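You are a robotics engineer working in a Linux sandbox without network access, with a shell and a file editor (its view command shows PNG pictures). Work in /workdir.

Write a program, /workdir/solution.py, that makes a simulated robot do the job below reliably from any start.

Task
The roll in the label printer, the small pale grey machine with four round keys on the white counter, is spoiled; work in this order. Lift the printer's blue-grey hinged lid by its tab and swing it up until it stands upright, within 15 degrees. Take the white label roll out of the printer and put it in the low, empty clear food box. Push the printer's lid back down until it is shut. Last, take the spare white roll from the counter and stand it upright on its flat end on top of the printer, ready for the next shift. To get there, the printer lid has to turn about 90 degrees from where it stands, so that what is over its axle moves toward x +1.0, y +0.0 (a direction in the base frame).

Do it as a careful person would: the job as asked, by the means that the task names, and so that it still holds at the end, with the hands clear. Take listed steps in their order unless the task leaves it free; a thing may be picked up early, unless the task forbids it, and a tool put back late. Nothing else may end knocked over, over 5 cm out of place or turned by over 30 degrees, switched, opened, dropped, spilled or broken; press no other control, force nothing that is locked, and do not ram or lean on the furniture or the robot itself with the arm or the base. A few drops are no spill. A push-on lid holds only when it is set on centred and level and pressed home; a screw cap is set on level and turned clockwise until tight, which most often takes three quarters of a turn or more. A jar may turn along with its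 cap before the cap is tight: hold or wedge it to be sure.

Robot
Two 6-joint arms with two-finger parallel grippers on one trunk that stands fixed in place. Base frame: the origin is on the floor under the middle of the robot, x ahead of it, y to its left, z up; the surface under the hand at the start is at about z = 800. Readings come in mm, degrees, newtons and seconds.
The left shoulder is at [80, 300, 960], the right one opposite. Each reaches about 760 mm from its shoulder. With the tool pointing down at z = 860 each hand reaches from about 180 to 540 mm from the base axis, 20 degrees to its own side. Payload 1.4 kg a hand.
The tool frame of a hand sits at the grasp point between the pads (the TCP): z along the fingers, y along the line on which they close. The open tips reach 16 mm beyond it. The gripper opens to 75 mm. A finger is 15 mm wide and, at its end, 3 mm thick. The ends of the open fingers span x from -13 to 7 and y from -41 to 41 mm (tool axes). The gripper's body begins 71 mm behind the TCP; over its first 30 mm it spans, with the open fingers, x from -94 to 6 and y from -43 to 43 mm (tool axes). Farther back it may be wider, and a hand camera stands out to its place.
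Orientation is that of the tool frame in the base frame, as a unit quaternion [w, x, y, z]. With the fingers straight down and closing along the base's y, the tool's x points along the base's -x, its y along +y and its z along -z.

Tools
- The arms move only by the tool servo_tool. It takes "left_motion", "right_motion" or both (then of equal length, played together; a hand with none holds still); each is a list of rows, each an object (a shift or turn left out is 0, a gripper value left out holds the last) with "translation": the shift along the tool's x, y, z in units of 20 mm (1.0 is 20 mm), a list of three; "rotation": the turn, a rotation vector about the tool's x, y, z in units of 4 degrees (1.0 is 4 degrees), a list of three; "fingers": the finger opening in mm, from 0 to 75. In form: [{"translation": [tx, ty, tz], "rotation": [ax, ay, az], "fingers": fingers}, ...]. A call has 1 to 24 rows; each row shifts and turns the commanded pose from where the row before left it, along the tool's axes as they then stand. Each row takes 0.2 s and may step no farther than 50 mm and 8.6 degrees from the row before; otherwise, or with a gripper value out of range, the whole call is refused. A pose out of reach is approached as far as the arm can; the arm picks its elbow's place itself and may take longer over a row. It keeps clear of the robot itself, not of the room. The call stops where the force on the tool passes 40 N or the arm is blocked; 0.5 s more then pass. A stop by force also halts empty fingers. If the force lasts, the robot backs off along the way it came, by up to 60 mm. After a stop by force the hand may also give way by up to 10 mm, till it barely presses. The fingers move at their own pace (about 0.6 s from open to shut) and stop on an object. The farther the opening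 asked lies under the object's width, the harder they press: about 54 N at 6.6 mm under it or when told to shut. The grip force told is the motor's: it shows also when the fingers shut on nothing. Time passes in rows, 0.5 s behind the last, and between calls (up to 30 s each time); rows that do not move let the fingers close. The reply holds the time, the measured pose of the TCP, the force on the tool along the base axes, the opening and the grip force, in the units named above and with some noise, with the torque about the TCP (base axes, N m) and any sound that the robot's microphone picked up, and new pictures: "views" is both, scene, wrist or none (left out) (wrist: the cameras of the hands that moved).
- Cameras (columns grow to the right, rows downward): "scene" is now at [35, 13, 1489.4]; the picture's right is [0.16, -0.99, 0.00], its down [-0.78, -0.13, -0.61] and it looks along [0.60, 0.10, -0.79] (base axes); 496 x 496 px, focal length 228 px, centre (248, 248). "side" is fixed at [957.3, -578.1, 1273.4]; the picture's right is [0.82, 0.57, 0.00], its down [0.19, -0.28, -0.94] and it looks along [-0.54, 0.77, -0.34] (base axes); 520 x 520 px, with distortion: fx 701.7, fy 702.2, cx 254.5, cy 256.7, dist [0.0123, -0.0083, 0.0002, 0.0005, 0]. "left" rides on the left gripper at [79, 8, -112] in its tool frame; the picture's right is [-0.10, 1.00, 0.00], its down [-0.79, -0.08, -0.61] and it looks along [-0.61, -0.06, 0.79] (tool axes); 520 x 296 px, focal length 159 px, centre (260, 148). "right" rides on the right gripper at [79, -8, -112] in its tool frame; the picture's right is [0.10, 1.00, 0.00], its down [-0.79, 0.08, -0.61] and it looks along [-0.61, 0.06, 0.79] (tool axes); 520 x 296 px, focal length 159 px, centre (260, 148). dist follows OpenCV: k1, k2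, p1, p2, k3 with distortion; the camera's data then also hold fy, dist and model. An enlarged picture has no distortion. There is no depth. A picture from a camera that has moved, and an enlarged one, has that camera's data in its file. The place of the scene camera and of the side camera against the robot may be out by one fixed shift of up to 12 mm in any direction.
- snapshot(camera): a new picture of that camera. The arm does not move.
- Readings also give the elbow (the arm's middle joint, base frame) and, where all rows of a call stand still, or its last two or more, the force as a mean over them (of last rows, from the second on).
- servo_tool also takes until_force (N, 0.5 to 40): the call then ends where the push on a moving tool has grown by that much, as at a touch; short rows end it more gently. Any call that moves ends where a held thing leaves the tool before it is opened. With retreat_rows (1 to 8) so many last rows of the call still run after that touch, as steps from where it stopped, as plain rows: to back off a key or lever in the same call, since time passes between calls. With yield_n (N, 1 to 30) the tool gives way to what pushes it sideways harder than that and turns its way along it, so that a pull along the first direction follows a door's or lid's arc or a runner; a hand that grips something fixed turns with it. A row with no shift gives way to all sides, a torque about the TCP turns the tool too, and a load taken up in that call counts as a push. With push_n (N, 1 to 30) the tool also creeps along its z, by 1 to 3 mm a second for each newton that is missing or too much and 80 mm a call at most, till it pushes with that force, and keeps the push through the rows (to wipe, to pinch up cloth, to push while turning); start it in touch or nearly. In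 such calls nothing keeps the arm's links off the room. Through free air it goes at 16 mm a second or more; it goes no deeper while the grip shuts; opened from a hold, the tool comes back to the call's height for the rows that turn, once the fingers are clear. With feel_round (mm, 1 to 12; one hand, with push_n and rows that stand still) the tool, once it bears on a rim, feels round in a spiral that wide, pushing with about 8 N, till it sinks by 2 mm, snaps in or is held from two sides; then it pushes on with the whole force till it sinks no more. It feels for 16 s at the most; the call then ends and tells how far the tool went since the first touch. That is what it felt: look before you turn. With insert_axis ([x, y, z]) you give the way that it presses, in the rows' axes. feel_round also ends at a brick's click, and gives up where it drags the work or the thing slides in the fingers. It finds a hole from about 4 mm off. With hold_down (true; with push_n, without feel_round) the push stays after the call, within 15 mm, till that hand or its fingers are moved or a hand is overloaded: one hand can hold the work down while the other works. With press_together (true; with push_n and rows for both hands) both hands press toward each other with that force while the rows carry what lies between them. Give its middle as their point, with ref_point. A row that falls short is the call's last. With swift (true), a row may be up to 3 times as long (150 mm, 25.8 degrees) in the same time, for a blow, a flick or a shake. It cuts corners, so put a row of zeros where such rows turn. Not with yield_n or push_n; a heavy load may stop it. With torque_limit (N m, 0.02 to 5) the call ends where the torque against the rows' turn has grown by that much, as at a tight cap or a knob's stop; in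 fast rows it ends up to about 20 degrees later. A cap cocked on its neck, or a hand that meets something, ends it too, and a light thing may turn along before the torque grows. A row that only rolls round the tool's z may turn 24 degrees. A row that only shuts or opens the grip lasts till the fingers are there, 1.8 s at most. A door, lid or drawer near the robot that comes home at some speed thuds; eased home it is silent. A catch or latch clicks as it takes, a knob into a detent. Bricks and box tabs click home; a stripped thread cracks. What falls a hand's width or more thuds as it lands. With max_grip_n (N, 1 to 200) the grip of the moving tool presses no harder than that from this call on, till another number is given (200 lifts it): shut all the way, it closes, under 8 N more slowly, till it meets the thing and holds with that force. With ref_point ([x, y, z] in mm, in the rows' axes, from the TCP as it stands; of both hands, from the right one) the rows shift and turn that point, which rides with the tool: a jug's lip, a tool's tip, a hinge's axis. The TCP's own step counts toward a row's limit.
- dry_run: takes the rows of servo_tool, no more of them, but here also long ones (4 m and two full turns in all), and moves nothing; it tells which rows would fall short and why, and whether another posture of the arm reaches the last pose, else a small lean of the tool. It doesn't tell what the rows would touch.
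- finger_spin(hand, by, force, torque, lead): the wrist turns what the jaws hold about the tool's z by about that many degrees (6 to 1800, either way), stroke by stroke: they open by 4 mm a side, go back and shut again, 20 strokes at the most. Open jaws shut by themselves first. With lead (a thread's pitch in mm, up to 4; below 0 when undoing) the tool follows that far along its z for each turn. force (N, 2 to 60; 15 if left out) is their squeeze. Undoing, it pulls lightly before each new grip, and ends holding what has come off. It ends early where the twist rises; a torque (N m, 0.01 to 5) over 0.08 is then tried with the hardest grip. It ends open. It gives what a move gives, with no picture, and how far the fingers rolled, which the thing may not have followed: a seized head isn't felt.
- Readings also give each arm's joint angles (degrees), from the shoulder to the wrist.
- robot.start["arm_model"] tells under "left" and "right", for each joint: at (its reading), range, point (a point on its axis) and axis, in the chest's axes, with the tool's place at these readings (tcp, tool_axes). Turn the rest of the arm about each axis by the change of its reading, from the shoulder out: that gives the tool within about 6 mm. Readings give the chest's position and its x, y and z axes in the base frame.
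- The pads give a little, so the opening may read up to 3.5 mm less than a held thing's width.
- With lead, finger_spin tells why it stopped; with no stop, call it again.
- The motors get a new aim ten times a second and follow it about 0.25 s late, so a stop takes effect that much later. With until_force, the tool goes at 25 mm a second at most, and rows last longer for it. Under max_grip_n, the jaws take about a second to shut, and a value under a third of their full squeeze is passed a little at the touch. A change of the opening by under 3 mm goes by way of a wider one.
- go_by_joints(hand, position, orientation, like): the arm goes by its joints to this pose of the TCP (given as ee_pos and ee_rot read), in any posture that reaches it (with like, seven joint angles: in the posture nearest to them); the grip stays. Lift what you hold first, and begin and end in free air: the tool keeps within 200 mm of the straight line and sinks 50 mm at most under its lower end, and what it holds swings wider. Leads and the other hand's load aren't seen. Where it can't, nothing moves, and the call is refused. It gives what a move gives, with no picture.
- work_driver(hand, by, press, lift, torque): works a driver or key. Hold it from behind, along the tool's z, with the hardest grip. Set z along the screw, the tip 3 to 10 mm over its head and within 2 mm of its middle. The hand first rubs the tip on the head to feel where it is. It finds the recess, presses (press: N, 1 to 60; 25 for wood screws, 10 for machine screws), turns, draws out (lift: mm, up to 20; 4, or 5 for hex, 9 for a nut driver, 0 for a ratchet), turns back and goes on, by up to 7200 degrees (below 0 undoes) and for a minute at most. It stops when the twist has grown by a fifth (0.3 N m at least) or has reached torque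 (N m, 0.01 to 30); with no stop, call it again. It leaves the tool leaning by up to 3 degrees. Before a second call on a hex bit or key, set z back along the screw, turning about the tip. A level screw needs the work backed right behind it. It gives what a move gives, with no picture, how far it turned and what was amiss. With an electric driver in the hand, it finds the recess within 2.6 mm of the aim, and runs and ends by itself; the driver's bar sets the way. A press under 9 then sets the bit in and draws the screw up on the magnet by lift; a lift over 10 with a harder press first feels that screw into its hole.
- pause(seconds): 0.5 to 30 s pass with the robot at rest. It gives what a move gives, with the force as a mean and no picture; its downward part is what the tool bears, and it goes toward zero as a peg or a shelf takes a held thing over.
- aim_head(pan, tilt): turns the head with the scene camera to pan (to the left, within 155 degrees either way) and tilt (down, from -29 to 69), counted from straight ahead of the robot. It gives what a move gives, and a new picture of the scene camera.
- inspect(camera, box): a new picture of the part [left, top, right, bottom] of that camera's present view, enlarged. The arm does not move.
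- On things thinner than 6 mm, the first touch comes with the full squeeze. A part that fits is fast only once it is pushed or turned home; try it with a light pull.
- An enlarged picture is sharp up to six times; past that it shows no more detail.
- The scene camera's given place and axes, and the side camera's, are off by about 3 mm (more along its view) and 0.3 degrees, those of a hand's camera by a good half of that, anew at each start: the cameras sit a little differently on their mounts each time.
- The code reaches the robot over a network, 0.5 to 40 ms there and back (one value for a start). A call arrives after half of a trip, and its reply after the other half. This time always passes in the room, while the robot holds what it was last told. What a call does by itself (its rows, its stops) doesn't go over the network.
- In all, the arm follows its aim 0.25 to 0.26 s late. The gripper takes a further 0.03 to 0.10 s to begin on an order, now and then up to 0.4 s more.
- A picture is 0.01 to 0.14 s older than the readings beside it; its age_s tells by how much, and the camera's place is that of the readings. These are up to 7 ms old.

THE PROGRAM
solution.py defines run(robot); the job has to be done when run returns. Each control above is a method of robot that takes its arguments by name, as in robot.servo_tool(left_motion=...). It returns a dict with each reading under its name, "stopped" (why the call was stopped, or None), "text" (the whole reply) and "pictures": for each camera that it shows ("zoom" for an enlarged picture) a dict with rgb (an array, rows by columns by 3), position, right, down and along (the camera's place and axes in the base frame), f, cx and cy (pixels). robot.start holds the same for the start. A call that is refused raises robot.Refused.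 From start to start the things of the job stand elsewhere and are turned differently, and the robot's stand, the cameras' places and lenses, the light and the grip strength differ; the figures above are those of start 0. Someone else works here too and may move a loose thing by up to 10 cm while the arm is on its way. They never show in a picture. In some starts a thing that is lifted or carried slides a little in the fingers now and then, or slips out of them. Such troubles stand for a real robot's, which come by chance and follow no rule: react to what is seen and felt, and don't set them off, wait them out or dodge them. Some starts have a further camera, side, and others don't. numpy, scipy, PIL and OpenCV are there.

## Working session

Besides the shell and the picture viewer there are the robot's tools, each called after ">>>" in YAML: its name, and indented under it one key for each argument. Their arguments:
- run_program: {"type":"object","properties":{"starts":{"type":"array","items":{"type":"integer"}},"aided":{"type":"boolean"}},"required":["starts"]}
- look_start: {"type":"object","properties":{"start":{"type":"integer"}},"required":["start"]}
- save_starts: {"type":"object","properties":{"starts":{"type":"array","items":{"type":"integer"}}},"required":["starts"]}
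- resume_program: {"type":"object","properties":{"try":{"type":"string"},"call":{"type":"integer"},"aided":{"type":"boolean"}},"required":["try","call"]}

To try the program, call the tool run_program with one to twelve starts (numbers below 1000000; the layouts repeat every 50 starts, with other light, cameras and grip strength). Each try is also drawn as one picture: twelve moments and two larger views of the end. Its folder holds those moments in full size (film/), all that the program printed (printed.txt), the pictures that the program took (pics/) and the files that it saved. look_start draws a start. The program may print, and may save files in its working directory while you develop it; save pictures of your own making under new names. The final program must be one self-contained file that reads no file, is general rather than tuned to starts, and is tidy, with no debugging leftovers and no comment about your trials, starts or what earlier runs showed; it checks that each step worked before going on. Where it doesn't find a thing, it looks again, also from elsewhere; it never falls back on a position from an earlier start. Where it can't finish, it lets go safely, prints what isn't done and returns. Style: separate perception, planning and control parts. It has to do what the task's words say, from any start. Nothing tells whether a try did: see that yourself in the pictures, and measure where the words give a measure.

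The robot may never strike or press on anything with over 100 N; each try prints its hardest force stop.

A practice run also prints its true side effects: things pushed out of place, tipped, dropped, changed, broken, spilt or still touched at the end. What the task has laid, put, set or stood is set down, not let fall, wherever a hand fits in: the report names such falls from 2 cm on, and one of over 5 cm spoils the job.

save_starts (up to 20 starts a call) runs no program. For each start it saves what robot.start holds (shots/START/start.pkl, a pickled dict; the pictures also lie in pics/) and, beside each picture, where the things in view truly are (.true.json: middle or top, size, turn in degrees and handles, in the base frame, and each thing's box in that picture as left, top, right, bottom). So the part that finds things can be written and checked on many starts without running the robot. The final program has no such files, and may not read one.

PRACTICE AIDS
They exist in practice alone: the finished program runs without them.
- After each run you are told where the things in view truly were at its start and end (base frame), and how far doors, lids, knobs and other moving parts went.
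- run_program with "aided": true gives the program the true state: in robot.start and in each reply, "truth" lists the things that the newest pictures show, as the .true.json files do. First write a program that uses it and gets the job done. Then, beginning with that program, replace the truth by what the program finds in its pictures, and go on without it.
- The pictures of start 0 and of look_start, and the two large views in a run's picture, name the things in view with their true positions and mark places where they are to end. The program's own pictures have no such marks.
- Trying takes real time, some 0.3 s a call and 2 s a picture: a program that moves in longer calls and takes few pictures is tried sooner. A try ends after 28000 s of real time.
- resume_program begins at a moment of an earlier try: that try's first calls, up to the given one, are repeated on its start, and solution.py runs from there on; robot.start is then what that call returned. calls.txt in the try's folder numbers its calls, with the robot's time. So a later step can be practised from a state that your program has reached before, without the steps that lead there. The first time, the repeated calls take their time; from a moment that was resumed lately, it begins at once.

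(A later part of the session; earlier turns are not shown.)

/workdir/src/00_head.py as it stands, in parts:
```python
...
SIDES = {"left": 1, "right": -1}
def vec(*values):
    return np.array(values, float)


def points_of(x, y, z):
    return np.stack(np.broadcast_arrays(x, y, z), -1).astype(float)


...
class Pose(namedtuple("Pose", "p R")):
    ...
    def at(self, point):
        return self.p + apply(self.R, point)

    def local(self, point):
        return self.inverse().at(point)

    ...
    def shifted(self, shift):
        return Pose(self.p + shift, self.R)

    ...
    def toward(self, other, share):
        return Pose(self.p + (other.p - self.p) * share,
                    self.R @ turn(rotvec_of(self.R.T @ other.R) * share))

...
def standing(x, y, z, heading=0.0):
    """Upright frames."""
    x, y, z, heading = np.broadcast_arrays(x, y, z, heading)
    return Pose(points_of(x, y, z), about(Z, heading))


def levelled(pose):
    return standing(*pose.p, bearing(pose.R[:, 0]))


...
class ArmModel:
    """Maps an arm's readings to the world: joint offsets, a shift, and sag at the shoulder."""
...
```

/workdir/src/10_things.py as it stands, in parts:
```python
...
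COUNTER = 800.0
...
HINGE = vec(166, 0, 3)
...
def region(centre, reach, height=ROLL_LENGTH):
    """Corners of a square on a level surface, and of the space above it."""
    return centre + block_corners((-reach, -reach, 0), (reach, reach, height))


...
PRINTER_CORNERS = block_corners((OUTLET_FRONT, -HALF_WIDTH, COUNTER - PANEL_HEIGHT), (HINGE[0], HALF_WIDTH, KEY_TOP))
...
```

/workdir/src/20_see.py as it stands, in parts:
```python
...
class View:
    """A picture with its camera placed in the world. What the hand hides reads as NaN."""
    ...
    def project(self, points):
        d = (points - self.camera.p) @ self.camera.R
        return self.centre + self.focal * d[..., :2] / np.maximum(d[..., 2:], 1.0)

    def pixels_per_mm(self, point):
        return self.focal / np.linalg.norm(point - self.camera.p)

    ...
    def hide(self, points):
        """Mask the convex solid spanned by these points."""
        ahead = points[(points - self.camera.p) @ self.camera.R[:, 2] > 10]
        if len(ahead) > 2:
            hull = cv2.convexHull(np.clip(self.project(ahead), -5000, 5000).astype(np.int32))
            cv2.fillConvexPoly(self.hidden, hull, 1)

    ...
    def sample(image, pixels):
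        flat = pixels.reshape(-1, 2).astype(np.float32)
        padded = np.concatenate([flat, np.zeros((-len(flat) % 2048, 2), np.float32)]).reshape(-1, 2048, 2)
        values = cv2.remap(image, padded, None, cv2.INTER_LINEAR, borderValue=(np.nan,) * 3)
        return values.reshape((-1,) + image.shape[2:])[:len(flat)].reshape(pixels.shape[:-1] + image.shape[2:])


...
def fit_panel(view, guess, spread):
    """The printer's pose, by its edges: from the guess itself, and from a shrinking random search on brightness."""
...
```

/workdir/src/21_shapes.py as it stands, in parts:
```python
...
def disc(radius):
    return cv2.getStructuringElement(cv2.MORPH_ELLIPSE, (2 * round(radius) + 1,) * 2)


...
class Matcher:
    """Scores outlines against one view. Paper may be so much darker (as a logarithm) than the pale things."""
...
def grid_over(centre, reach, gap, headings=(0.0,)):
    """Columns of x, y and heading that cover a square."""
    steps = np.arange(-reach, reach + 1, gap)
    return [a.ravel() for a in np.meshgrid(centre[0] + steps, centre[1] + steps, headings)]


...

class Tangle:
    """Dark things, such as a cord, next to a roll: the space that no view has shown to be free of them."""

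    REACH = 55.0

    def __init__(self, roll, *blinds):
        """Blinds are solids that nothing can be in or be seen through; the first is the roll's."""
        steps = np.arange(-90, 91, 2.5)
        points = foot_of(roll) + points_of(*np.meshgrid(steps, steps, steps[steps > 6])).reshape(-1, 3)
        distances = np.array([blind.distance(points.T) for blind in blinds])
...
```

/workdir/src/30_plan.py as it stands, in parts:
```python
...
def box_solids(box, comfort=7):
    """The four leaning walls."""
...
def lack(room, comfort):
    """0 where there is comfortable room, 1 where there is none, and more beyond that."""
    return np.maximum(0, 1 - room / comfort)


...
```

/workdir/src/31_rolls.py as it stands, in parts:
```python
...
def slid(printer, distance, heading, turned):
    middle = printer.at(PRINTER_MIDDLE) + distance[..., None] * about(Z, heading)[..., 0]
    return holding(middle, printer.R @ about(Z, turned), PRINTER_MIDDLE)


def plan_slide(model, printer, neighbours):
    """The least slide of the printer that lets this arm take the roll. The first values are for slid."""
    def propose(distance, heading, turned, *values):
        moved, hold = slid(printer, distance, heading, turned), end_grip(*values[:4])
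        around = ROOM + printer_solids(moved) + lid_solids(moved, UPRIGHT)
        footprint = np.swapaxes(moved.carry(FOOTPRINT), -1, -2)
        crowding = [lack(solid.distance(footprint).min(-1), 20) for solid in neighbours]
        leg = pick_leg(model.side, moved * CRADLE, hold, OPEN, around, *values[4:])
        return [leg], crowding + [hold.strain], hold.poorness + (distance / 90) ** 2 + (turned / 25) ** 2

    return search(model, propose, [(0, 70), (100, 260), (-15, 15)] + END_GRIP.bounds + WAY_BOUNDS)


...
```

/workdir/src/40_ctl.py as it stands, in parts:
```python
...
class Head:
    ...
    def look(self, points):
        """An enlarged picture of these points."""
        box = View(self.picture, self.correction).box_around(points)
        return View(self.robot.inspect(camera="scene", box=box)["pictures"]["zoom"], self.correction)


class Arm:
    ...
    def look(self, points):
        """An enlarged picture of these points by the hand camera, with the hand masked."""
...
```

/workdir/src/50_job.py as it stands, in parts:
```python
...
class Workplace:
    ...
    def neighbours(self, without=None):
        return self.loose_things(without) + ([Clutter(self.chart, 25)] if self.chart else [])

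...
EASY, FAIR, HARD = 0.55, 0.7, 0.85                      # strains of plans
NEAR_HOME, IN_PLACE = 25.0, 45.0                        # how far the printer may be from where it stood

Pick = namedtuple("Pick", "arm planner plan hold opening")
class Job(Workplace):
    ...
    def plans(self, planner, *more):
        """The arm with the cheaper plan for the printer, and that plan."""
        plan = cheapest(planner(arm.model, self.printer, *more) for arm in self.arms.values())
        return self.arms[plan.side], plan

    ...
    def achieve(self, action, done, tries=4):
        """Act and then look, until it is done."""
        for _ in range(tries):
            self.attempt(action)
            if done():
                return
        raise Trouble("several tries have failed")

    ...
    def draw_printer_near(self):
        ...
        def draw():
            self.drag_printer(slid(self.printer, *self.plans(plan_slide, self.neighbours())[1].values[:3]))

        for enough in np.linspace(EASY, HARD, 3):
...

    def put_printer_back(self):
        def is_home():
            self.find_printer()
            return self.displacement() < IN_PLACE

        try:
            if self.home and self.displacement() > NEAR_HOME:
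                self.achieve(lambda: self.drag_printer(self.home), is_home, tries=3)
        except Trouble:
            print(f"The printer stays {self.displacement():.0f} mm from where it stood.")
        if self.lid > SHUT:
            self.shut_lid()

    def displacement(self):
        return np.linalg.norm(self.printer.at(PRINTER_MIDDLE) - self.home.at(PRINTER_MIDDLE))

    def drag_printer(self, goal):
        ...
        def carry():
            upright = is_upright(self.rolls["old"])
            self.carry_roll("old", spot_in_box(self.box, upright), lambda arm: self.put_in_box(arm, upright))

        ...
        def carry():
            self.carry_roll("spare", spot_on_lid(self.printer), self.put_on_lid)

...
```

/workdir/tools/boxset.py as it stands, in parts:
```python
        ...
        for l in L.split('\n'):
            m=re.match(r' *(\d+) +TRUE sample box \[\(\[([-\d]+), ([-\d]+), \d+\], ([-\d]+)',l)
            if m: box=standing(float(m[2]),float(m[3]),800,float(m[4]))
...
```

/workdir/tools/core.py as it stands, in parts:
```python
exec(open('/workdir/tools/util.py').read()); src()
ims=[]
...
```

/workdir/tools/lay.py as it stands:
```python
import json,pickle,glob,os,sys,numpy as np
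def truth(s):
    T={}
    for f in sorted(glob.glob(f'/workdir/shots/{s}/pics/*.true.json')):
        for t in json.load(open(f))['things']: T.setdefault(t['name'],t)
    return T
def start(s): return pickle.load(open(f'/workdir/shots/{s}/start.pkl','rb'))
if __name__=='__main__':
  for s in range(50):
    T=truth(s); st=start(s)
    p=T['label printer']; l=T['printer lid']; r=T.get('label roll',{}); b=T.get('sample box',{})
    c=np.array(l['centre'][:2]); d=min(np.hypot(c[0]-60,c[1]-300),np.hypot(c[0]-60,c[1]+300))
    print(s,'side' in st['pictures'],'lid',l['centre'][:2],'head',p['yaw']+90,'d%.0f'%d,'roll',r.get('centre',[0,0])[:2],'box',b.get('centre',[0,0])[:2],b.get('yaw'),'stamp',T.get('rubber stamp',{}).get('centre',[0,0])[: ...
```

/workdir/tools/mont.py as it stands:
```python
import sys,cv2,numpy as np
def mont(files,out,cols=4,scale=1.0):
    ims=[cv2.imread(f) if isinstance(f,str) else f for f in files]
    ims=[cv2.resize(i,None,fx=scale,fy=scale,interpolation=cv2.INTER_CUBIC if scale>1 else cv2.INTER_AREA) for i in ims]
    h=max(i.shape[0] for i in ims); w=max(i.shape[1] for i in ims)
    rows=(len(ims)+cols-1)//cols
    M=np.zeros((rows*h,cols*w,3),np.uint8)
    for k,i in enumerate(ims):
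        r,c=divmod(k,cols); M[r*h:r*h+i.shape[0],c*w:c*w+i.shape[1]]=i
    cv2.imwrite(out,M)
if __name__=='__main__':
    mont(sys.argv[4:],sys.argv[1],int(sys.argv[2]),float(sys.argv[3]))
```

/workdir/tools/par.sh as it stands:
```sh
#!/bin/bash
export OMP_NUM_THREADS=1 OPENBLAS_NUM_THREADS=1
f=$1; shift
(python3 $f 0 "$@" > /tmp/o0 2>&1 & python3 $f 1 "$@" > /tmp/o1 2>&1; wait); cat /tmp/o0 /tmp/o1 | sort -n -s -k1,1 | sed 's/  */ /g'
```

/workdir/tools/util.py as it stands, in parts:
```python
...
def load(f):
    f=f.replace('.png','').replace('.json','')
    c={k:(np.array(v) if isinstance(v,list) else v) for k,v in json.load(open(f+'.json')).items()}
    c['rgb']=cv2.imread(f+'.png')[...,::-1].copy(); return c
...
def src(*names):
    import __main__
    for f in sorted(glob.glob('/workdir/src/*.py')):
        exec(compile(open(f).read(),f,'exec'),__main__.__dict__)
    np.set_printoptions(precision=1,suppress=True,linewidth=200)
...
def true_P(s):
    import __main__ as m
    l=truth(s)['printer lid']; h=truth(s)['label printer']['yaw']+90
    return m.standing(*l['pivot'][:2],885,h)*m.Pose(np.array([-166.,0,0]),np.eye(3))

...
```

View /workdir/view/a.png

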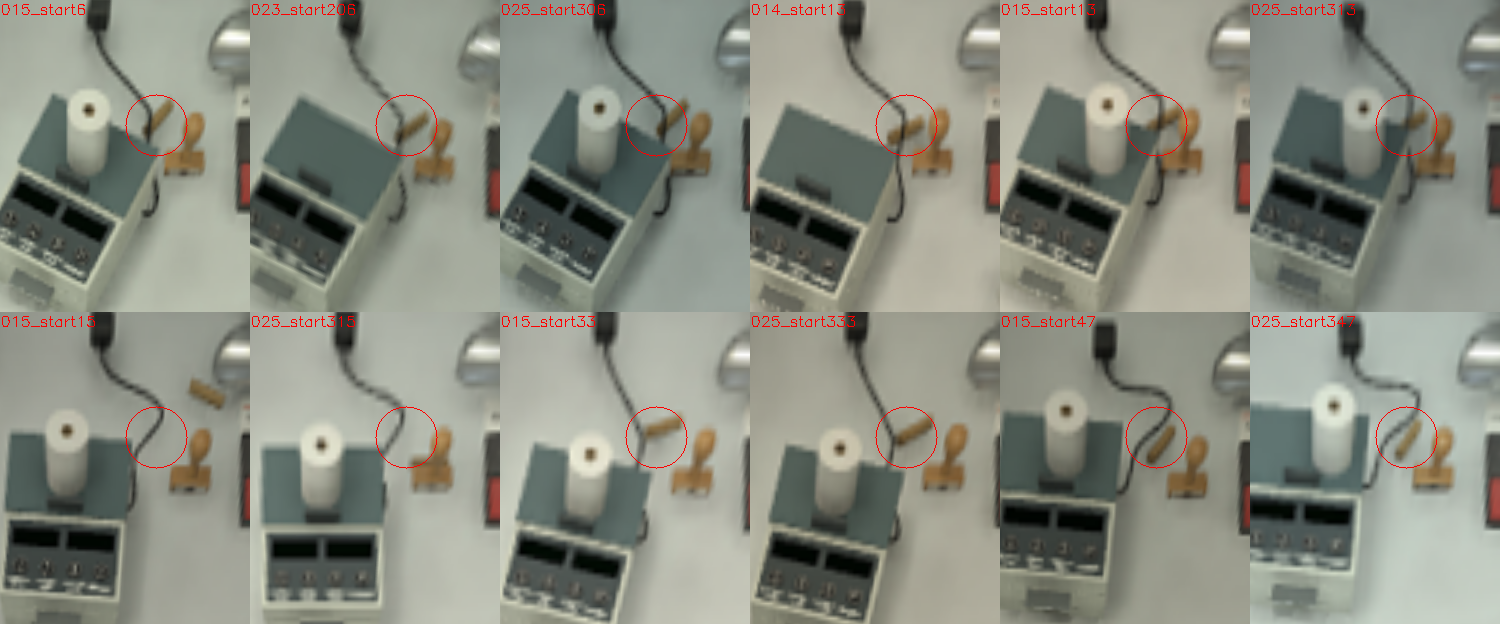

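```bash
cd /workdir; ls runs/015_start15 | grep -v pkl; grep -n "PRINTER_CORNERS\|PRINTER_MIDDLE =\|^HINGE" src/10_things.py; cat > /tmp/cord.py <<'E'
def find_cord(view, printer):
    """Points of the printer's dark cord, and of the coloured things around it, as if all lay flat."""
    scale = view.pixels_per_mm(printer.p)
    view.hide(printer.carry(PRINTER_CORNERS))
    matcher = Matcher(view, 0.6 * scale)
    dark, body = matcher.shade > 0.9, cv2.dilate(view.hidden, disc(8 * scale)) > 0
    labels = cv2.connectedComponents(np.uint8(dark & (matcher.warm < 0.3) | body))[1]
    x, y, _ = grid_over(printer.at(HINGE), 200, 5)
    points = points_of(x, y, COUNTER + 8)
    return [points[view.sample(np.float32(mask), view.project(points)) > 0.5]
            for mask in (dark & np.isin(labels, labels[body]), (matcher.warm > 0.3) & ~body)]
_i=Matcher.__init__
def _init(self,view,scale,darkest=.6):
    _i(self,view,scale,darkest)
    colour = np.log(cv2.GaussianBlur(view.rgb, (0, 0), 1.5 * scale) + 8)
    pale = (view.grey > np.percentile(view.grey, 60)) & (np.ptp(colour, axis=2) < 0.45)
    colour -= np.median(colour[pale], 0)
    self.warm=colour[...,0]-colour[...,2]
Matcher.__init__=_init
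E
cat > tools/t_cord.py <<'E'
exec(open('/workdir/tools/util.py').read()); src()
if os.path.exists('/tmp/cord.py'): exec(open('/tmp/cord.py').read())
ims=[]
for run in sys.argv[1:]:
    run='runs/'+run.replace('_','_start'); s=int(run.split('start')[1])%50
    v=View(load(f'{run}/pics/007_zoom')); P=true_P(s)
    v8=View(load(f'{run}/pics/008_zoom')); P=levelled(fit_panel(v8,P,(8,8,6,.3,.3,4)).pose)
    cord,things=find_cord(v,P)
    x,y=np.meshgrid(np.arange(1000,400,-1.5),np.arange(200,-380,-1.5),indexing='ij')
    im=np.nan_to_num(v.sample(v.rgb,v.project(points_of(x,y,808.))))[...,::-1].astype(np.uint8).copy()
    for pts,c in ((cord,(0,255,0)),(things,(255,0,255))):
        for p in pts: cv2.circle(im,(int((200-p[1])/1.5),int((1000-p[0])/1.5)),1,c,-1)
    cv2.putText(im,run[5:]+f' {len(cord)} {len(things)}',(0,14),0,.5,(0,0,255))
    ims.append(im)
ims+= [ims[0]*0]*(-len(ims)%4)
cv2.imwrite('view/a.png',np.vstack([np.hstack(ims[k:k+4]) for k in range(0,len(ims),4)]))
E
python3 tools/t_cord.py 028_1051 025_306 025_313 025_315 025_317 027_1032 027_1033 028_1047 015_15 015_47 025_347 023_206
```

```text
calls.txt
film
film.png
log.txt
pics
printed.txt
solution.py
10:HINGE = vec(166, 0, 3)
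11:PRINTER_MIDDLE = vec(43, 0, 0)
104:PRINTER_CORNERS = block_corners((OUTLET_FRONT, -HALF_WIDTH, COUNTER - PANEL_HEIGHT), (HINGE[0], HALF_WIDTH, KEY_TOP))
```

View /workdir/view/a.png

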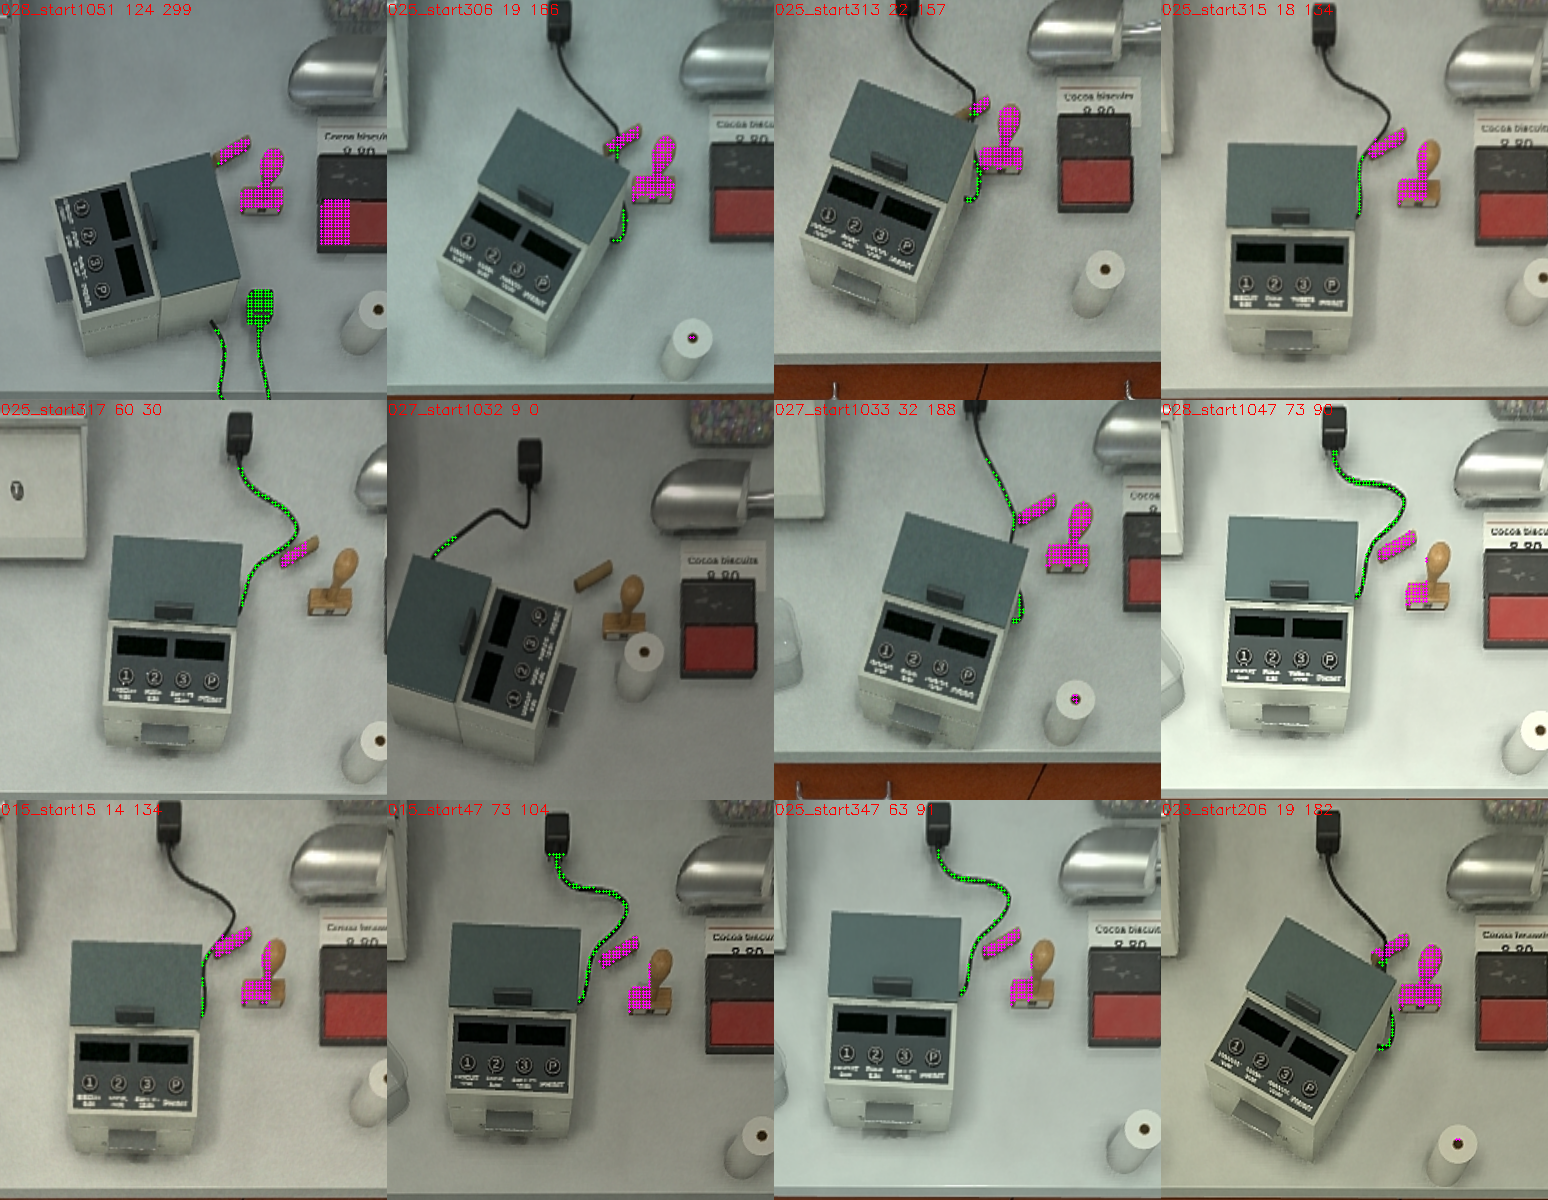

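```bash
cd /workdir; rm /tmp/cord.py; sed -n 1,22p src/00_head.py; python3 - <<'E'
p='src/21_shapes.py'; s=open(p).read()
s=s.replace('''class Tangle:
''','''def find_cord(view, printer):
    """Points of the printer's dark cord, and of the coloured things around it, as if all lay flat."""
    scale = view.pixels_per_mm(printer.p)
    view.hide(printer.carry(PRINTER_CORNERS))
    matcher, body = Matcher(view, 0.6 * scale), cv2.dilate(view.hidden, disc(8 * scale)) > 0
    dark, coloured = matcher.shade > 0.9, matcher.tinted > 0.99
    labels = cv2.connectedComponents(np.uint8(dark | coloured | body))[1]
    points = points_of(*grid_over(printer.at(HINGE), 240, 5)[:2], COUNTER + 8)
    return [points[view.sample(np.float32(mask), view.project(points)) > 0.5]
            for mask in (dark & np.isin(labels, labels[body]), coloured & ~dark & ~body)]


class Tangle:
''')
open(p,'w').write(s)
p='src/31_rolls.py'; s=open(p).read()
s=s.replace('''def plan_slide(model, printer, neighbours):
    """The least slide of the printer that lets this arm take the roll. The first values are for slid."""
    def propose(distance, heading, turned, *values):
''','''def plan_slide(model, printer, neighbours, cord, near_cord):
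    """The least slide of the printer that lets this arm take the roll and, if it can, keeps the trailing cord
    off the things near it. The first values are for slid."""
    shares, cord, near_cord = vec(0.3, 0.65, 1.1), printer.local(cord), KDTree(near_cord)

    def propose(distance, heading, turned, *values):
''')
s=s.replace('''        return [leg], crowding + [hold.strain], hold.poorness + (distance / 90) ** 2 + (turned / 25) ** 2
''','''        gaps = near_cord.query(slid(printer, distance * shares, heading, turned * shares).carry(cord))[0]
        sweep = (lack(gaps.min(-1, initial=np.inf), 24) ** 2).mean(-1, keepdims=True)
        return [leg], crowding + [hold.strain], hold.poorness + 2 * sweep + (distance / 90) ** 2 + (turned / 25) ** 2
''')
open(p,'w').write(s)
E
grep -n -A3 "def local\|def carry" src/00_head.py; grep -n "KDTree" src/*.py
```

```text
"""Change the roll of a label printer with two arms.

Parts: geometry and kinematics, perception, planning, control, and the job itself.
Lengths are in mm and angles in degrees. The world frame is the base frame as the scene
camera sees it; each arm is calibrated into that frame by looking at the printer's key panel.
"""
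import copy
import math
from collections import namedtuple
from functools import partial

import cv2
import numpy as np
from scipy.optimize import least_squares
from scipy.spatial.transform import Rotation


class Trouble(Exception):
    """A step could not be done."""


# ======================================================================================
86:    def local(self, point):
87-        return self.inverse().at(point)
88-
89:    def carry(self, points):
90-        """A list of points placed by every frame of the array."""
91-        return self.p[..., None, :] + points @ np.swapaxes(self.R, -1, -2)
92-
src/31_rolls.py:161:    shares, cord, near_cord = vec(0.3, 0.65, 1.1), printer.local(cord), KDTree(near_cord)
```

```bash
cd /workdir; sed -i 's/^from scipy.spatial.transform import Rotation/from scipy.spatial import KDTree\nfrom scipy.spatial.transform import Rotation/' src/00_head.py
cat > tools/t_slide.py <<'E'
exec(open('/workdir/tools/util.py').read()); src()
import time
part=int(sys.argv[1])
for run in sys.argv[2:][part::2]:
    name=run; run='runs/'+run.replace('_','_start'); s=int(run.split('start')[1])%50
    v=View(load(f'{run}/pics/007_zoom')); P0=true_P(s)
    v8=View(load(f'{run}/pics/008_zoom')); P=levelled(fit_panel(v8,P0,(8,8,6,.3,.3,4)).pose)
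    rise=(885-P.p[2])*Z; P=P.shifted(rise); v.camera=v.camera.shifted(rise)
    cord,things=find_cord(v,P)
    b=truth(s)['sample box']; box=standing(*b['centre'][:2],800,b['yaw']).shifted(P.p-P0.p)
    nb=box_solids(box); t=time.time()
    ps=[plan_slide(ArmModel(x),P,nb,cord,things) for x in SIDES]
    def gaps(p):
        d,h,tu=p.values[:3]; sh=vec(0,.3,.65,1.1)
        return KDTree(things).query(slid(P,d*sh,np.array(h),tu*sh).carry(P.local(cord)))[0].min(-1,initial=np.inf).round()
    print(s,name,len(cord),len(things),' | '.join(f'{p.side} {p.values[:3].round()} s{p.strain:.2f} c{p.cost:.2f} {gaps(p)}' for p in ps),round(time.time()-t),flush=True)
E
timeout 570 tools/par.sh tools/t_slide.py 028_1051 025_306 025_313 025_315 025_317 027_1032 027_1033 028_1047 015_15 015_47 025_347 023_206; python3 tools/t_cord.py 028_1051 025_306 025_313 025_315 025_317 027_1032 027_1033 028_1047
```

```text
1 028_1051 889 400 left [ 59. 164. 3.] s0.04 c1.29 [ 5. 3. 19. 30.] | right [ 11. 180. -12.] s1.53 c9.22 [5. 2. 2. 1.] 29
6 025_306 67 244 left [ 59. 143. 2.] s0.12 c1.29 [ 5. 3. 18. 42.] | right [ 57. 197. 14.] s0.18 c2.03 [ 5. 2. 8. 19.] 5
6 023_206 94 245 left [ 58. 155. 5.] s0.09 c1.38 [ 5. 3. 13. 28.] | right [ 61. 189. 8.] s0.45 c2.49 [ 5. 2. 4. 23.] 5
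13 025_313 96 225 left [ 70. 149. -3.] s0.66 c2.22 [ 5. 2. 17. 27.] | right [ 57. 198. 14.] s2.50 c17.53 [ 5. 3. 12. 18.] 5
15 015_15 67 201 left [ 47. 115. 4.] s0.23 c0.70 [ 5. 14. 26. 47.] | right [ 31. 178. 15.] s0.12 c0.90 [ 5. 15. 30. 53.] 5
15 025_315 21 205 left [ 50. 121. 8.] s0.06 c0.85 [ 5. 15. 33. 65.] | right [ 30. 197. 13.] s0.26 c1.23 [ 5. 9. 20. 36.] 3
17 025_317 98 115 left [ 61. 129. 4.] s0.30 c1.19 [ 7. 15. 24. 45.] | right [ 28. 179. 11.] s0.15 c0.60 [ 7. 16. 28. 44.] 6
32 027_1032 40 54 left [ 67. 133. -6.] s0.16 c1.07 [405. 394. 380. 362.] | right [ 59. 209. 2.] s0.27 c0.86 [405. 389. 369. 344.] 3
33 027_1033 38 208 left [ 68. 151. -1.] s0.32 c1.24 [ 5. 16. 32. 54.] | right [ 41. 184. 10.] s0.17 c0.78 [ 5. 17. 32. 53.] 3
47 025_347 125 193 left [ 60. 152. 9.] s0.27 c0.94 [14. 20. 28. 45.] | right [ 65. 206. 15.] s0.37 c1.66 [14. 13. 14. 18.] 7
47 028_1047 135 196 left [ 52. 143. 4.] s0.19 c0.80 [14. 17. 20. 27.] | right [ 69. 223. 4.] s0.17 c2.26 [14. 2. 1. 11.] 7
47 015_47 139 189 left [ 48. 143. 4.] s0.39 c0.89 [14. 18. 23. 30.] | right [ 63. 180. 13.] s0.31 c1.28 [14. 17. 22. 34.] 5
```

View /workdir/view/a.png

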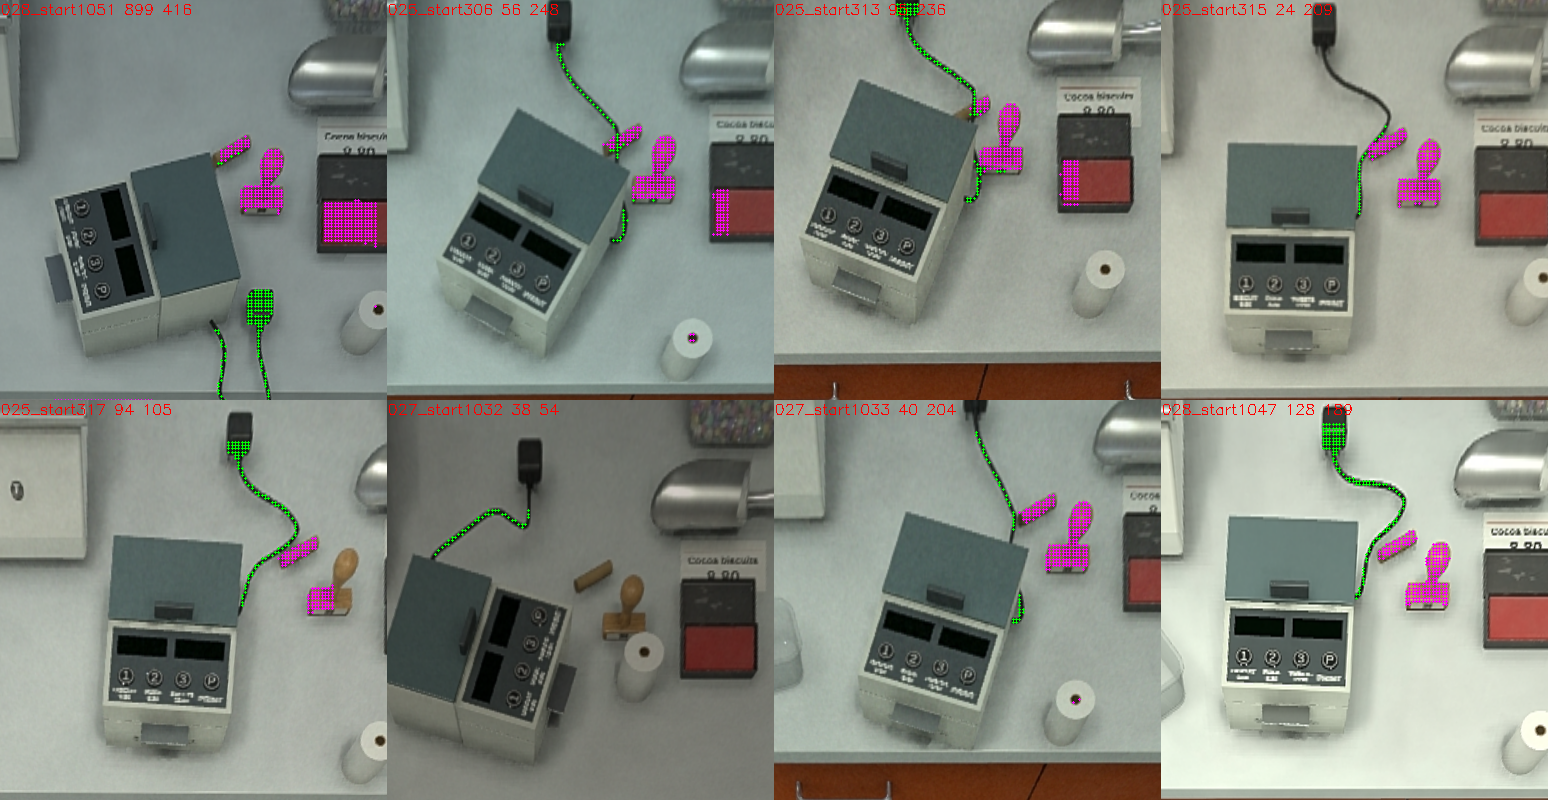

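```bash
cd /workdir; grep -n -A3 "^def region" src/*.py; python3 - <<'E'
p='src/21_shapes.py'; s=open(p).read()
s=s.replace('''def find_cord(view, printer):
''','''def find_cord(view, printer, chart):
''')
s=s.replace('''matcher.shade > 0.9, matcher.tinted > 0.99''','''matcher.shade > 0.8, matcher.tinted > 0.99''')
s=s.replace('''    points = points_of(*grid_over(printer.at(HINGE), 240, 5)[:2], COUNTER + 8)
''','''    x, y, _ = grid_over(printer.at(HINGE), 240, 5)
    points = points_of(x, y, COUNTER + 8)[x > chart.edge]
''')
open(p,'w').write(s)
p='src/31_rolls.py'; s=open(p).read()
s=s.replace('''        sweep = (lack(gaps.min(-1, initial=np.inf), 24) ** 2).mean(-1, keepdims=True)
        return [leg], crowding + [hold.strain], hold.poorness + 2 * sweep + (distance / 90) ** 2 + (turned / 25) ** 2
''','''        sweep = lack(np.maximum(gaps.min((1, 2), initial=np.inf), 6), 22)[:, None] ** 2
        return [leg], crowding + [hold.strain], hold.poorness + 2 * sweep + (distance / 90) ** 2 + (turned / 25) ** 2
''')
open(p,'w').write(s)
p='src/50_job.py'; s=open(p).read()
s=s.replace('''            self.drag_printer(slid(self.printer, *self.plans(plan_slide, self.neighbours())[1].values[:3]))
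''','''            cord = find_cord(self.head.look(region(self.printer.at(HINGE), 200)), self.printer, self.chart)
            self.drag_printer(slid(self.printer, *self.plans(plan_slide, self.neighbours(), *cord)[1].values[:3]))
''')
s=s.replace('''NEAR_HOME, IN_PLACE = 25.0, 45.0                        # how far the printer may be from where it stood
''','''SLACK, NEAR_HOME, IN_PLACE = 15.0, 36.0, 44.0           # how far the printer may be from where it stood
''')
s=s.replace('''    def put_printer_back(self):
        def is_home():
''','''    def put_printer_back(self):
        """Not quite all the way, since the cord would bulge into the things beside it."""
        def push():
            self.drag_printer(self.home.toward(self.printer, SLACK / self.displacement()))

        def is_home():
''')
s=s.replace("self.achieve(lambda: self.drag_printer(self.home), is_home, tries=3)","self.achieve(push, is_home, tries=3)")
open(p,'w').write(s)
for f in ('tools/t_slide.py','tools/t_cord.py'):
    s=open(f).read().replace("find_cord(v,P)","find_cord(v,P,namedtuple('C','edge')(truth(s)['ink pad']['centre'][0]-272))"); open(f,'w').write(s)
E
timeout 570 tools/par.sh tools/t_slide.py 028_1051 025_306 025_313 025_315 025_317 027_1032 027_1033 028_1047 015_15 015_47 025_347 023_206 015_13 014_13
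```

```text
src/10_things.py:64:def region(centre, reach, height=ROLL_LENGTH):
src/10_things.py-65-    """Corners of a square on a level surface, and of the space above it."""
src/10_things.py-66-    return centre + block_corners((-reach, -reach, 0), (reach, reach, height))
src/10_things.py-67-
1 028_1051 116 373 left [ 63. 149. -4.] s0.16 c1.27 [ 5. 14. 20. 15.] | right [ 23. 217. -10.] s1.53 c8.59 [ 5. 11. 1. 2.] 7
6 025_306 80 228 left [ 53. 154. 1.] s0.08 c1.70 [ 5. 2. 9. 29.] | right [ 44. 220. 8.] s0.34 c1.95 [5. 4. 5. 4.] 5
6 023_206 105 238 left [ 47. 144. -2.] s0.17 c1.63 [ 5. 3. 3. 21.] | right [ 68. 225. 6.] s0.24 c2.07 [5. 1. 2. 1.] 6
13 025_313 110 220 left [ 70. 151. -8.] s0.32 c2.28 [ 5. 1. 5. 13.] | right [ 70. 210. 5.] s1.10 c7.44 [5. 0. 0. 0.] 5
13 015_13 109 224 left [ 65. 151. -7.] s0.30 c2.15 [5. 1. 6. 0.] | right [ 70. 215. 9.] s1.26 c9.77 [5. 1. 1. 3.] 5
13 014_13 110 238 left [ 65. 155. -3.] s0.25 c2.09 [5. 0. 5. 8.] | right [ 70. 214. 11.] s1.48 c13.66 [5. 1. 2. 3.] 6
15 015_15 79 191 left [ 66. 138. 7.] s0.07 c1.33 [ 5. 11. 28. 56.] | right [ 35. 242. 5.] s0.12 c1.63 [5. 2. 0. 2.] 5
15 025_315 76 196 left [ 44. 150. -2.] s0.09 c1.54 [5. 2. 2. 2.] | right [ 40. 233. 2.] s0.08 c1.59 [5. 3. 2. 2.] 5
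17 025_317 103 109 left [ 70. 132. 8.] s0.30 c1.30 [ 5. 17. 38. 71.] | right [ 29. 242. 14.] s0.09 c0.92 [ 5. 16. 29. 46.] 6
32 027_1032 45 0 left [ 67. 133. -6.] s0.16 c1.07 [inf inf inf inf] | right [ 59. 209. 2.] s0.27 c0.86 [inf inf inf inf] 2
33 027_1033 44 203 left [ 70. 139. -2.] s0.23 c1.00 [10. 26. 45. 69.] | right [ 48. 176. 5.] s0.12 c0.67 [10. 20. 32. 49.] 4
47 025_347 133 188 left [ 55. 145. 7.] s0.10 c0.82 [14. 20. 27. 42.] | right [ 62. 200. 1.] s0.65 c2.50 [14. 2. 2. 2.] 7
47 028_1047 141 192 left [ 60. 145. 6.] s0.28 c0.92 [14. 19. 26. 41.] | right [ 59. 208. 3.] s0.21 c1.92 [14. 1. 1. 2.] 7
47 015_47 150 183 left [ 48. 147. 9.] s0.17 c0.87 [14. 23. 34. 51.] | right [ 59. 212. 4.] s0.21 c1.87 [14. 3. 2. 2.] 8
```

```bash
cd /workdir; python3 - <<'E'
p='src/31_rolls.py'; s=open(p).read()
s=s.replace('''        sweep = lack(np.maximum(gaps.min((1, 2), initial=np.inf), 6), 22)[:, None] ** 2
''','''        sweep = (lack(np.maximum(gaps.min(-1, initial=np.inf), 4), 24) ** 2).mean(-1, keepdims=True)
''').replace("vec(0.3, 0.65, 1.1)","vec(0.3, 0.6, 1.0)")
open(p,'w').write(s)
E
timeout 570 tools/par.sh tools/t_slide.py 028_1051 025_306 025_313 025_315 025_317 027_1032 027_1033 028_1047 015_15 015_47 025_347 023_206 015_13 014_13; grep -h "bay_strain\|plan_slide" -A1 runs/025_start315/log.txt runs/025_start313/log.txt | cut -c1-150 | head -20
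```

```text
1 028_1051 116 373 left [ 51. 150. -1.] s0.11 c0.93 [ 5. 9. 19. 22.] | right [ 20. 153. -13.] s1.52 c8.34 [ 5. 14. 3. 2.] 6
6 025_306 80 228 left [ 56. 144. 4.] s0.24 c1.30 [ 5. 2. 14. 31.] | right [ 45. 208. 6.] s0.55 c2.52 [5. 5. 4. 2.] 5
6 023_206 105 238 left [ 56. 140. 0.] s0.12 c1.45 [ 5. 2. 8. 31.] | right [ 52. 217. 12.] s0.25 c2.44 [5. 2. 2. 0.] 6
13 025_313 110 220 left [ 70. 145. 3.] s0.31 c2.21 [ 5. 1. 2. 30.] | right [ 70. 221. 3.] s0.92 c6.41 [5. 1. 1. 1.] 6
13 015_13 109 224 left [ 70. 152. 4.] s0.31 c2.01 [ 5. 2. 3. 27.] | right [ 70. 206. 9.] s1.12 c7.63 [5. 2. 2. 6.] 6
13 014_13 110 238 left [ 69. 149. -0.] s0.21 c1.69 [ 5. 2. 12. 28.] | right [ 70. 215. 1.] s1.31 c9.46 [5. 2. 1. 3.] 6
15 015_15 79 191 left [ 54. 133. 4.] s0.00 c0.94 [ 5. 8. 22. 41.] | right [ 60. 161. 10.] s0.13 c1.20 [ 5. 10. 24. 49.] 4
15 025_315 76 196 left [ 67. 102. 9.] s0.15 c1.46 [ 5. 2. 23. 68.] | right [ 40. 211. 3.] s0.16 c1.92 [5. 2. 2. 1.] 5
17 025_317 103 109 left [ 66. 130. 8.] s0.32 c1.24 [ 5. 17. 38. 71.] | right [ 28. 258. 11.] s0.04 c0.73 [ 5. 13. 22. 32.] 5
32 027_1032 45 0 left [ 67. 133. -6.] s0.16 c1.07 [inf inf inf inf] | right [ 59. 209. 2.] s0.27 c0.86 [inf inf inf inf] 3
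33 027_1033 44 203 left [ 67. 136. -2.] s0.29 c1.12 [10. 26. 43. 67.] | right [ 48. 196. 7.] s0.10 c0.72 [10. 18. 26. 40.] 4
47 025_347 133 188 left [ 57. 146. 8.] s0.11 c0.82 [14. 21. 31. 50.] | right [ 61. 203. 15.] s0.29 c1.54 [14. 15. 17. 24.] 6
47 028_1047 141 192 left [ 57. 141. 8.] s0.16 c0.87 [14. 22. 33. 52.] | right [ 65. 187. 15.] s0.15 c1.39 [14. 16. 22. 34.] 7
47 015_47 150 183 left [ 52. 147. 7.] s0.13 c0.79 [14. 20. 28. 41.] | right [ 66. 223. 2.] s0.17 c1.93 [14. 2. 3. 7.] 7
 36   bay_strain 
 36    plan_pick left P[634.5   4.2 839. ]/-1.5 -> plan(left strain 0.86 cost 3.01 [27.9  1.6 -8.2 -4.5  0.1  3.5  0.8]) hold([ 1.6  0.  27.9]) 75.00 
--
 36   plan_slide left P[524.1   7.  885. ]/-1.5 -> plan(left strain 0.14 cost 0.52 [ 41.5 165.3  -2.2  25.9   5.1  -2.5   0.4   0.7   6.4   1. ]) 
 36   plan_slide right P[524.1   7.  885. ]/-1.5 -> plan(right strain 0.21 cost 0.47 [ 34.1 216.2   0.8  26.7   3.7   1.2   1.5   0.    4.1   1.3]) 
 36   drag_printer P[496.5 -13.7 885. ]/-0.7
--
 58   bay_strain 
 58    plan_pick left P[606.7 -10.7 839. ]/-0.1 -> plan(left strain 0.49 cost 0.98 [26.4  4.4 -5.8 -1.9  0.7  3.   1.1]) hold([ 4.4  0.  26.4]) 75.00 
--
 41   bay_strain 
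 41    plan_pick left P[701.1   5.5 839. ]/-21.9 -> plan(left strain 2.61 cost 17.55 [29.  -2.7 -1.4 -2.   0.6 -5.5  0.7]) hold([-2.7  0.  29. ]) 75.0
--
 41   plan_slide left P[598.5  46.6 885. ]/-21.9 -> plan(left strain 0.17 cost 0.95 [ 68.8 158.    3.   27.6   2.5   1.2   2.7   0.8   7.3   1.1]) 
 41   plan_slide right P[598.5  46.6 885. ]/-21.9 -> plan(right strain 1.21 cost 6.53 [ 70.  213.9  13.   29.    2.4   6.8   5.2   0.6   0.4   1.5]) 
 41   drag_printer P[533.9  70.3 885. ]/-18.8
--
 63   bay_strain 
 63    plan_pick left P[645.   40.9 839. ]/-16.9 -> plan(left strain 0.27 cost 0.61 [27.6  0.6  0.  -0.4  0.9  7.9  1.2]) hold([ 0.6  0.  27.6]) 75.00
```

```bash
cd /workdir; python3 - <<'E'
p='src/21_shapes.py'; s=open(p).read()
s=s.replace('''    dark, coloured = matcher.shade > 0.8, matcher.tinted > 0.99
''','''    dark, coloured = matcher.shade > 0.8, (matcher.tinted > 0.99) & (matcher.shade < 1.15)
''')
s=s.replace('''for mask in (dark & np.isin(labels, labels[body]), coloured & ~dark & ~body)]''','''for mask in (dark & ~coloured & np.isin(labels, labels[body]), coloured & ~body)]''')
open(p,'w').write(s)
E
timeout 570 tools/par.sh tools/t_slide.py 028_1051 025_306 025_313 025_315 025_317 027_1032 027_1033 028_1047 015_15 015_47 025_347 023_206 015_13 014_13; python3 tools/t_cord.py 028_1051 025_306 025_313 025_315 015_15 025_317 027_1033 028_1047
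```

```text
1 028_1051 109 414 left [ 49. 141. 4.] s0.15 c0.64 [103. 114. 128. 146.] | right [ 44. 213. -11.] s1.40 c6.80 [103. 116. 135. 144.] 7
6 025_306 65 257 left [ 69. 135. 6.] s0.09 c1.30 [ 5. 6. 20. 45.] | right [ 66. 188. 5.] s0.30 c2.27 [ 5. 3. 1. 23.] 5
6 023_206 88 260 left [ 62. 134. 4.] s0.10 c1.32 [ 5. 2. 19. 43.] | right [ 56. 182. 7.] s0.42 c2.12 [ 5. 3. 2. 24.] 5
13 025_313 100 243 left [ 70. 142. 5.] s0.43 c1.38 [ 5. 14. 28. 55.] | right [ 70. 208. 8.] s1.25 c8.34 [5. 5. 1. 7.] 5
13 015_13 97 247 left [ 70. 145. 4.] s0.22 c1.19 [ 5. 12. 29. 54.] | right [ 70. 210. 14.] s1.24 c10.42 [ 5. 1. 9. 22.] 5
13 014_13 91 267 left [ 70. 136. 1.] s0.40 c1.67 [ 5. 1. 19. 49.] | right [ 70. 215. 15.] s1.25 c11.45 [ 5. 2. 2. 11.] 5
15 015_15 69 206 left [ 50. 119. 10.] s0.10 c0.82 [ 5. 17. 40. 72.] | right [ 29. 207. 15.] s0.17 c1.04 [ 5. 11. 24. 41.] 4
15 025_315 72 205 left [ 55. 120. 9.] s0.14 c0.84 [ 5. 17. 39. 75.] | right [ 32. 193. 15.] s0.25 c1.07 [ 5. 11. 25. 46.] 5
17 025_317 103 117 left [ 66. 130. 8.] s0.32 c1.24 [ 5. 17. 38. 71.] | right [ 28. 258. 11.] s0.04 c0.73 [ 5. 13. 22. 32.] 6
32 027_1032 45 0 left [ 67. 133. -6.] s0.16 c1.07 [inf inf inf inf] | right [ 59. 209. 2.] s0.27 c0.86 [inf inf inf inf] 2
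33 027_1033 44 209 left [ 70. 141. 7.] s0.27 c1.18 [ 5. 27. 55. 94.] | right [ 42. 180. 9.] s0.21 c0.82 [ 5. 16. 30. 51.] 4
47 025_347 133 196 left [ 56. 145. 9.] s0.32 c1.07 [11. 23. 34. 54.] | right [ 64. 197. 15.] s0.35 c1.65 [11. 15. 17. 24.] 6
47 028_1047 141 201 left [ 50. 140. 6.] s0.27 c0.87 [14. 20. 28. 41.] | right [ 56. 196. 14.] s0.29 c1.34 [14. 17. 21. 29.] 6
47 015_47 150 202 left [ 51. 141. 8.] s0.25 c0.90 [11. 22. 32. 48.] | right [ 60. 218. 1.] s0.21 c1.95 [11. 2. 1. 10.] 8
```

View /workdir/view/a.png

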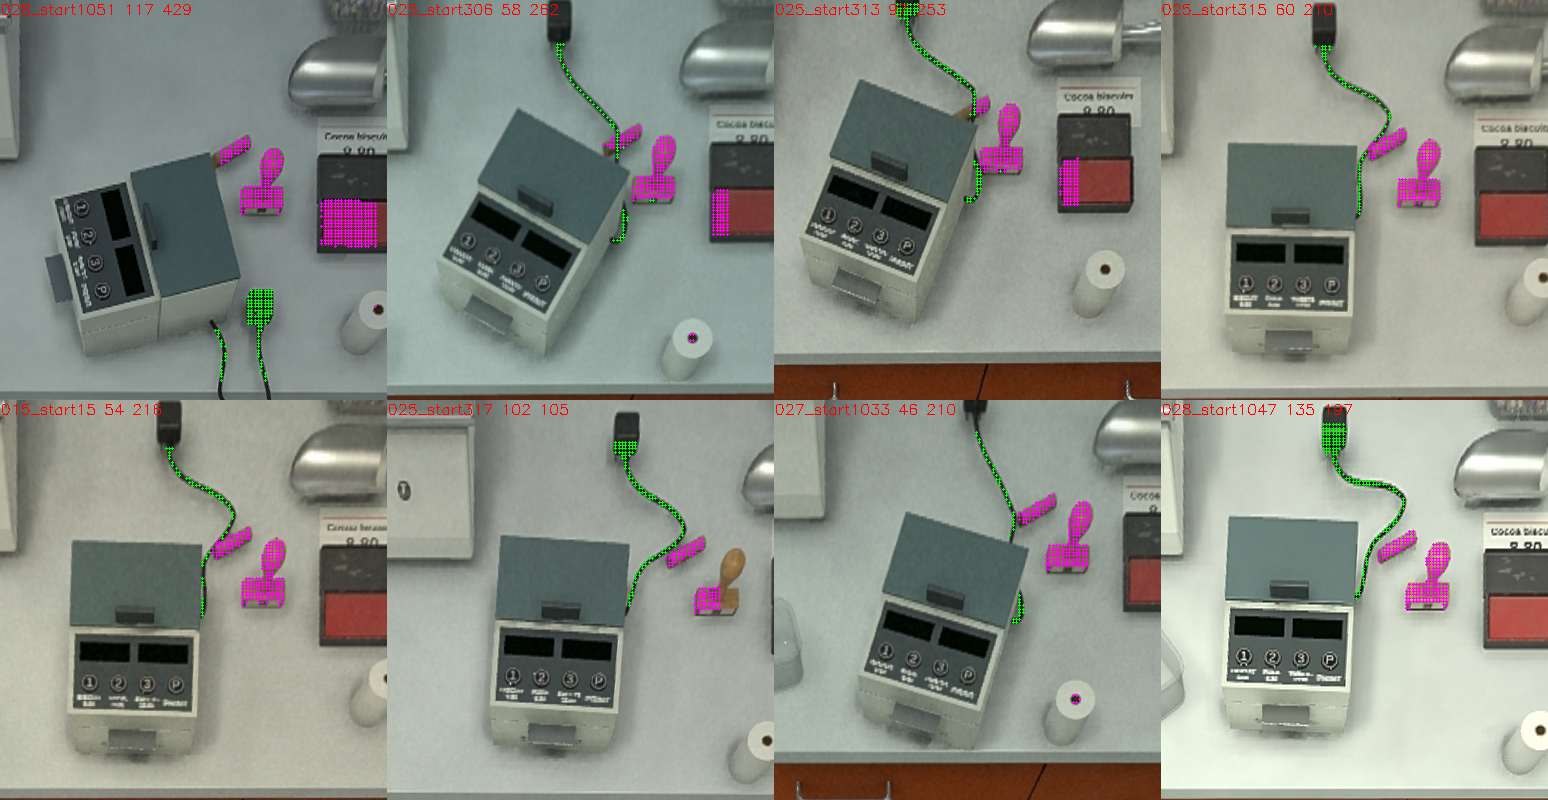

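```bash
cd /workdir; grep -v "servo_tool$\|inspect$\|aim_head$" runs/028_start1052/calls.txt | head -5 | cut -c1-200;  ls runs/028_start1052/pics | grep png | sed 's/_zoom.png//' | tr '\n' ' '; awk '{print $1,$2,substr($4,1,3)}' runs/028_start1052/calls.txt | sed -n 40,213p | grep ins | cut -d' ' -f1,2 | tr '\n' ';'; ls runs/028_start1052/film
```

```text
000_left.png 000_right.png 000_scene.png 000_side.png 006_scene.png 007 008 009 010 012 017 021 025 032 036 040 043 048 055 058 070 090 091 096 099 114 128 129 130 135 139 152 168 169 170 171 172 176 180 183 188 205 206 207 208 211 214 218 222 234 235 244 245 246 247 248 249 250 42 95.3;44 100.8;54 121.3;70 154.4;71 155.0;75 167.1;77 173.6;90 199.6;102 223.6;103 224.2;104 225.2;108 237.9;111 248.9;123 273.8;137 293.5;138 294.5;139 295.1;140 296.3;141 296.9;145 305.8;148 310.5;151 315.2;155 326.0;171 348.9;172 349.6;173 350.6;174 351.3;177 356.6;180 361.4;183 366.2;187 377.1;198 398.7;199 398.8;207 413.2;208 413.8;209 414.8;210 415.3;211 416.0;212 417.2;213 418.6;00_0s.png
01_24s.png
02_44s.png
03_68s.png
04_94s.png
05_123s.png
06_153s.png
07_199s.png
08_236s.png
09_292s.png
10_346s.png
11_419s.png
```

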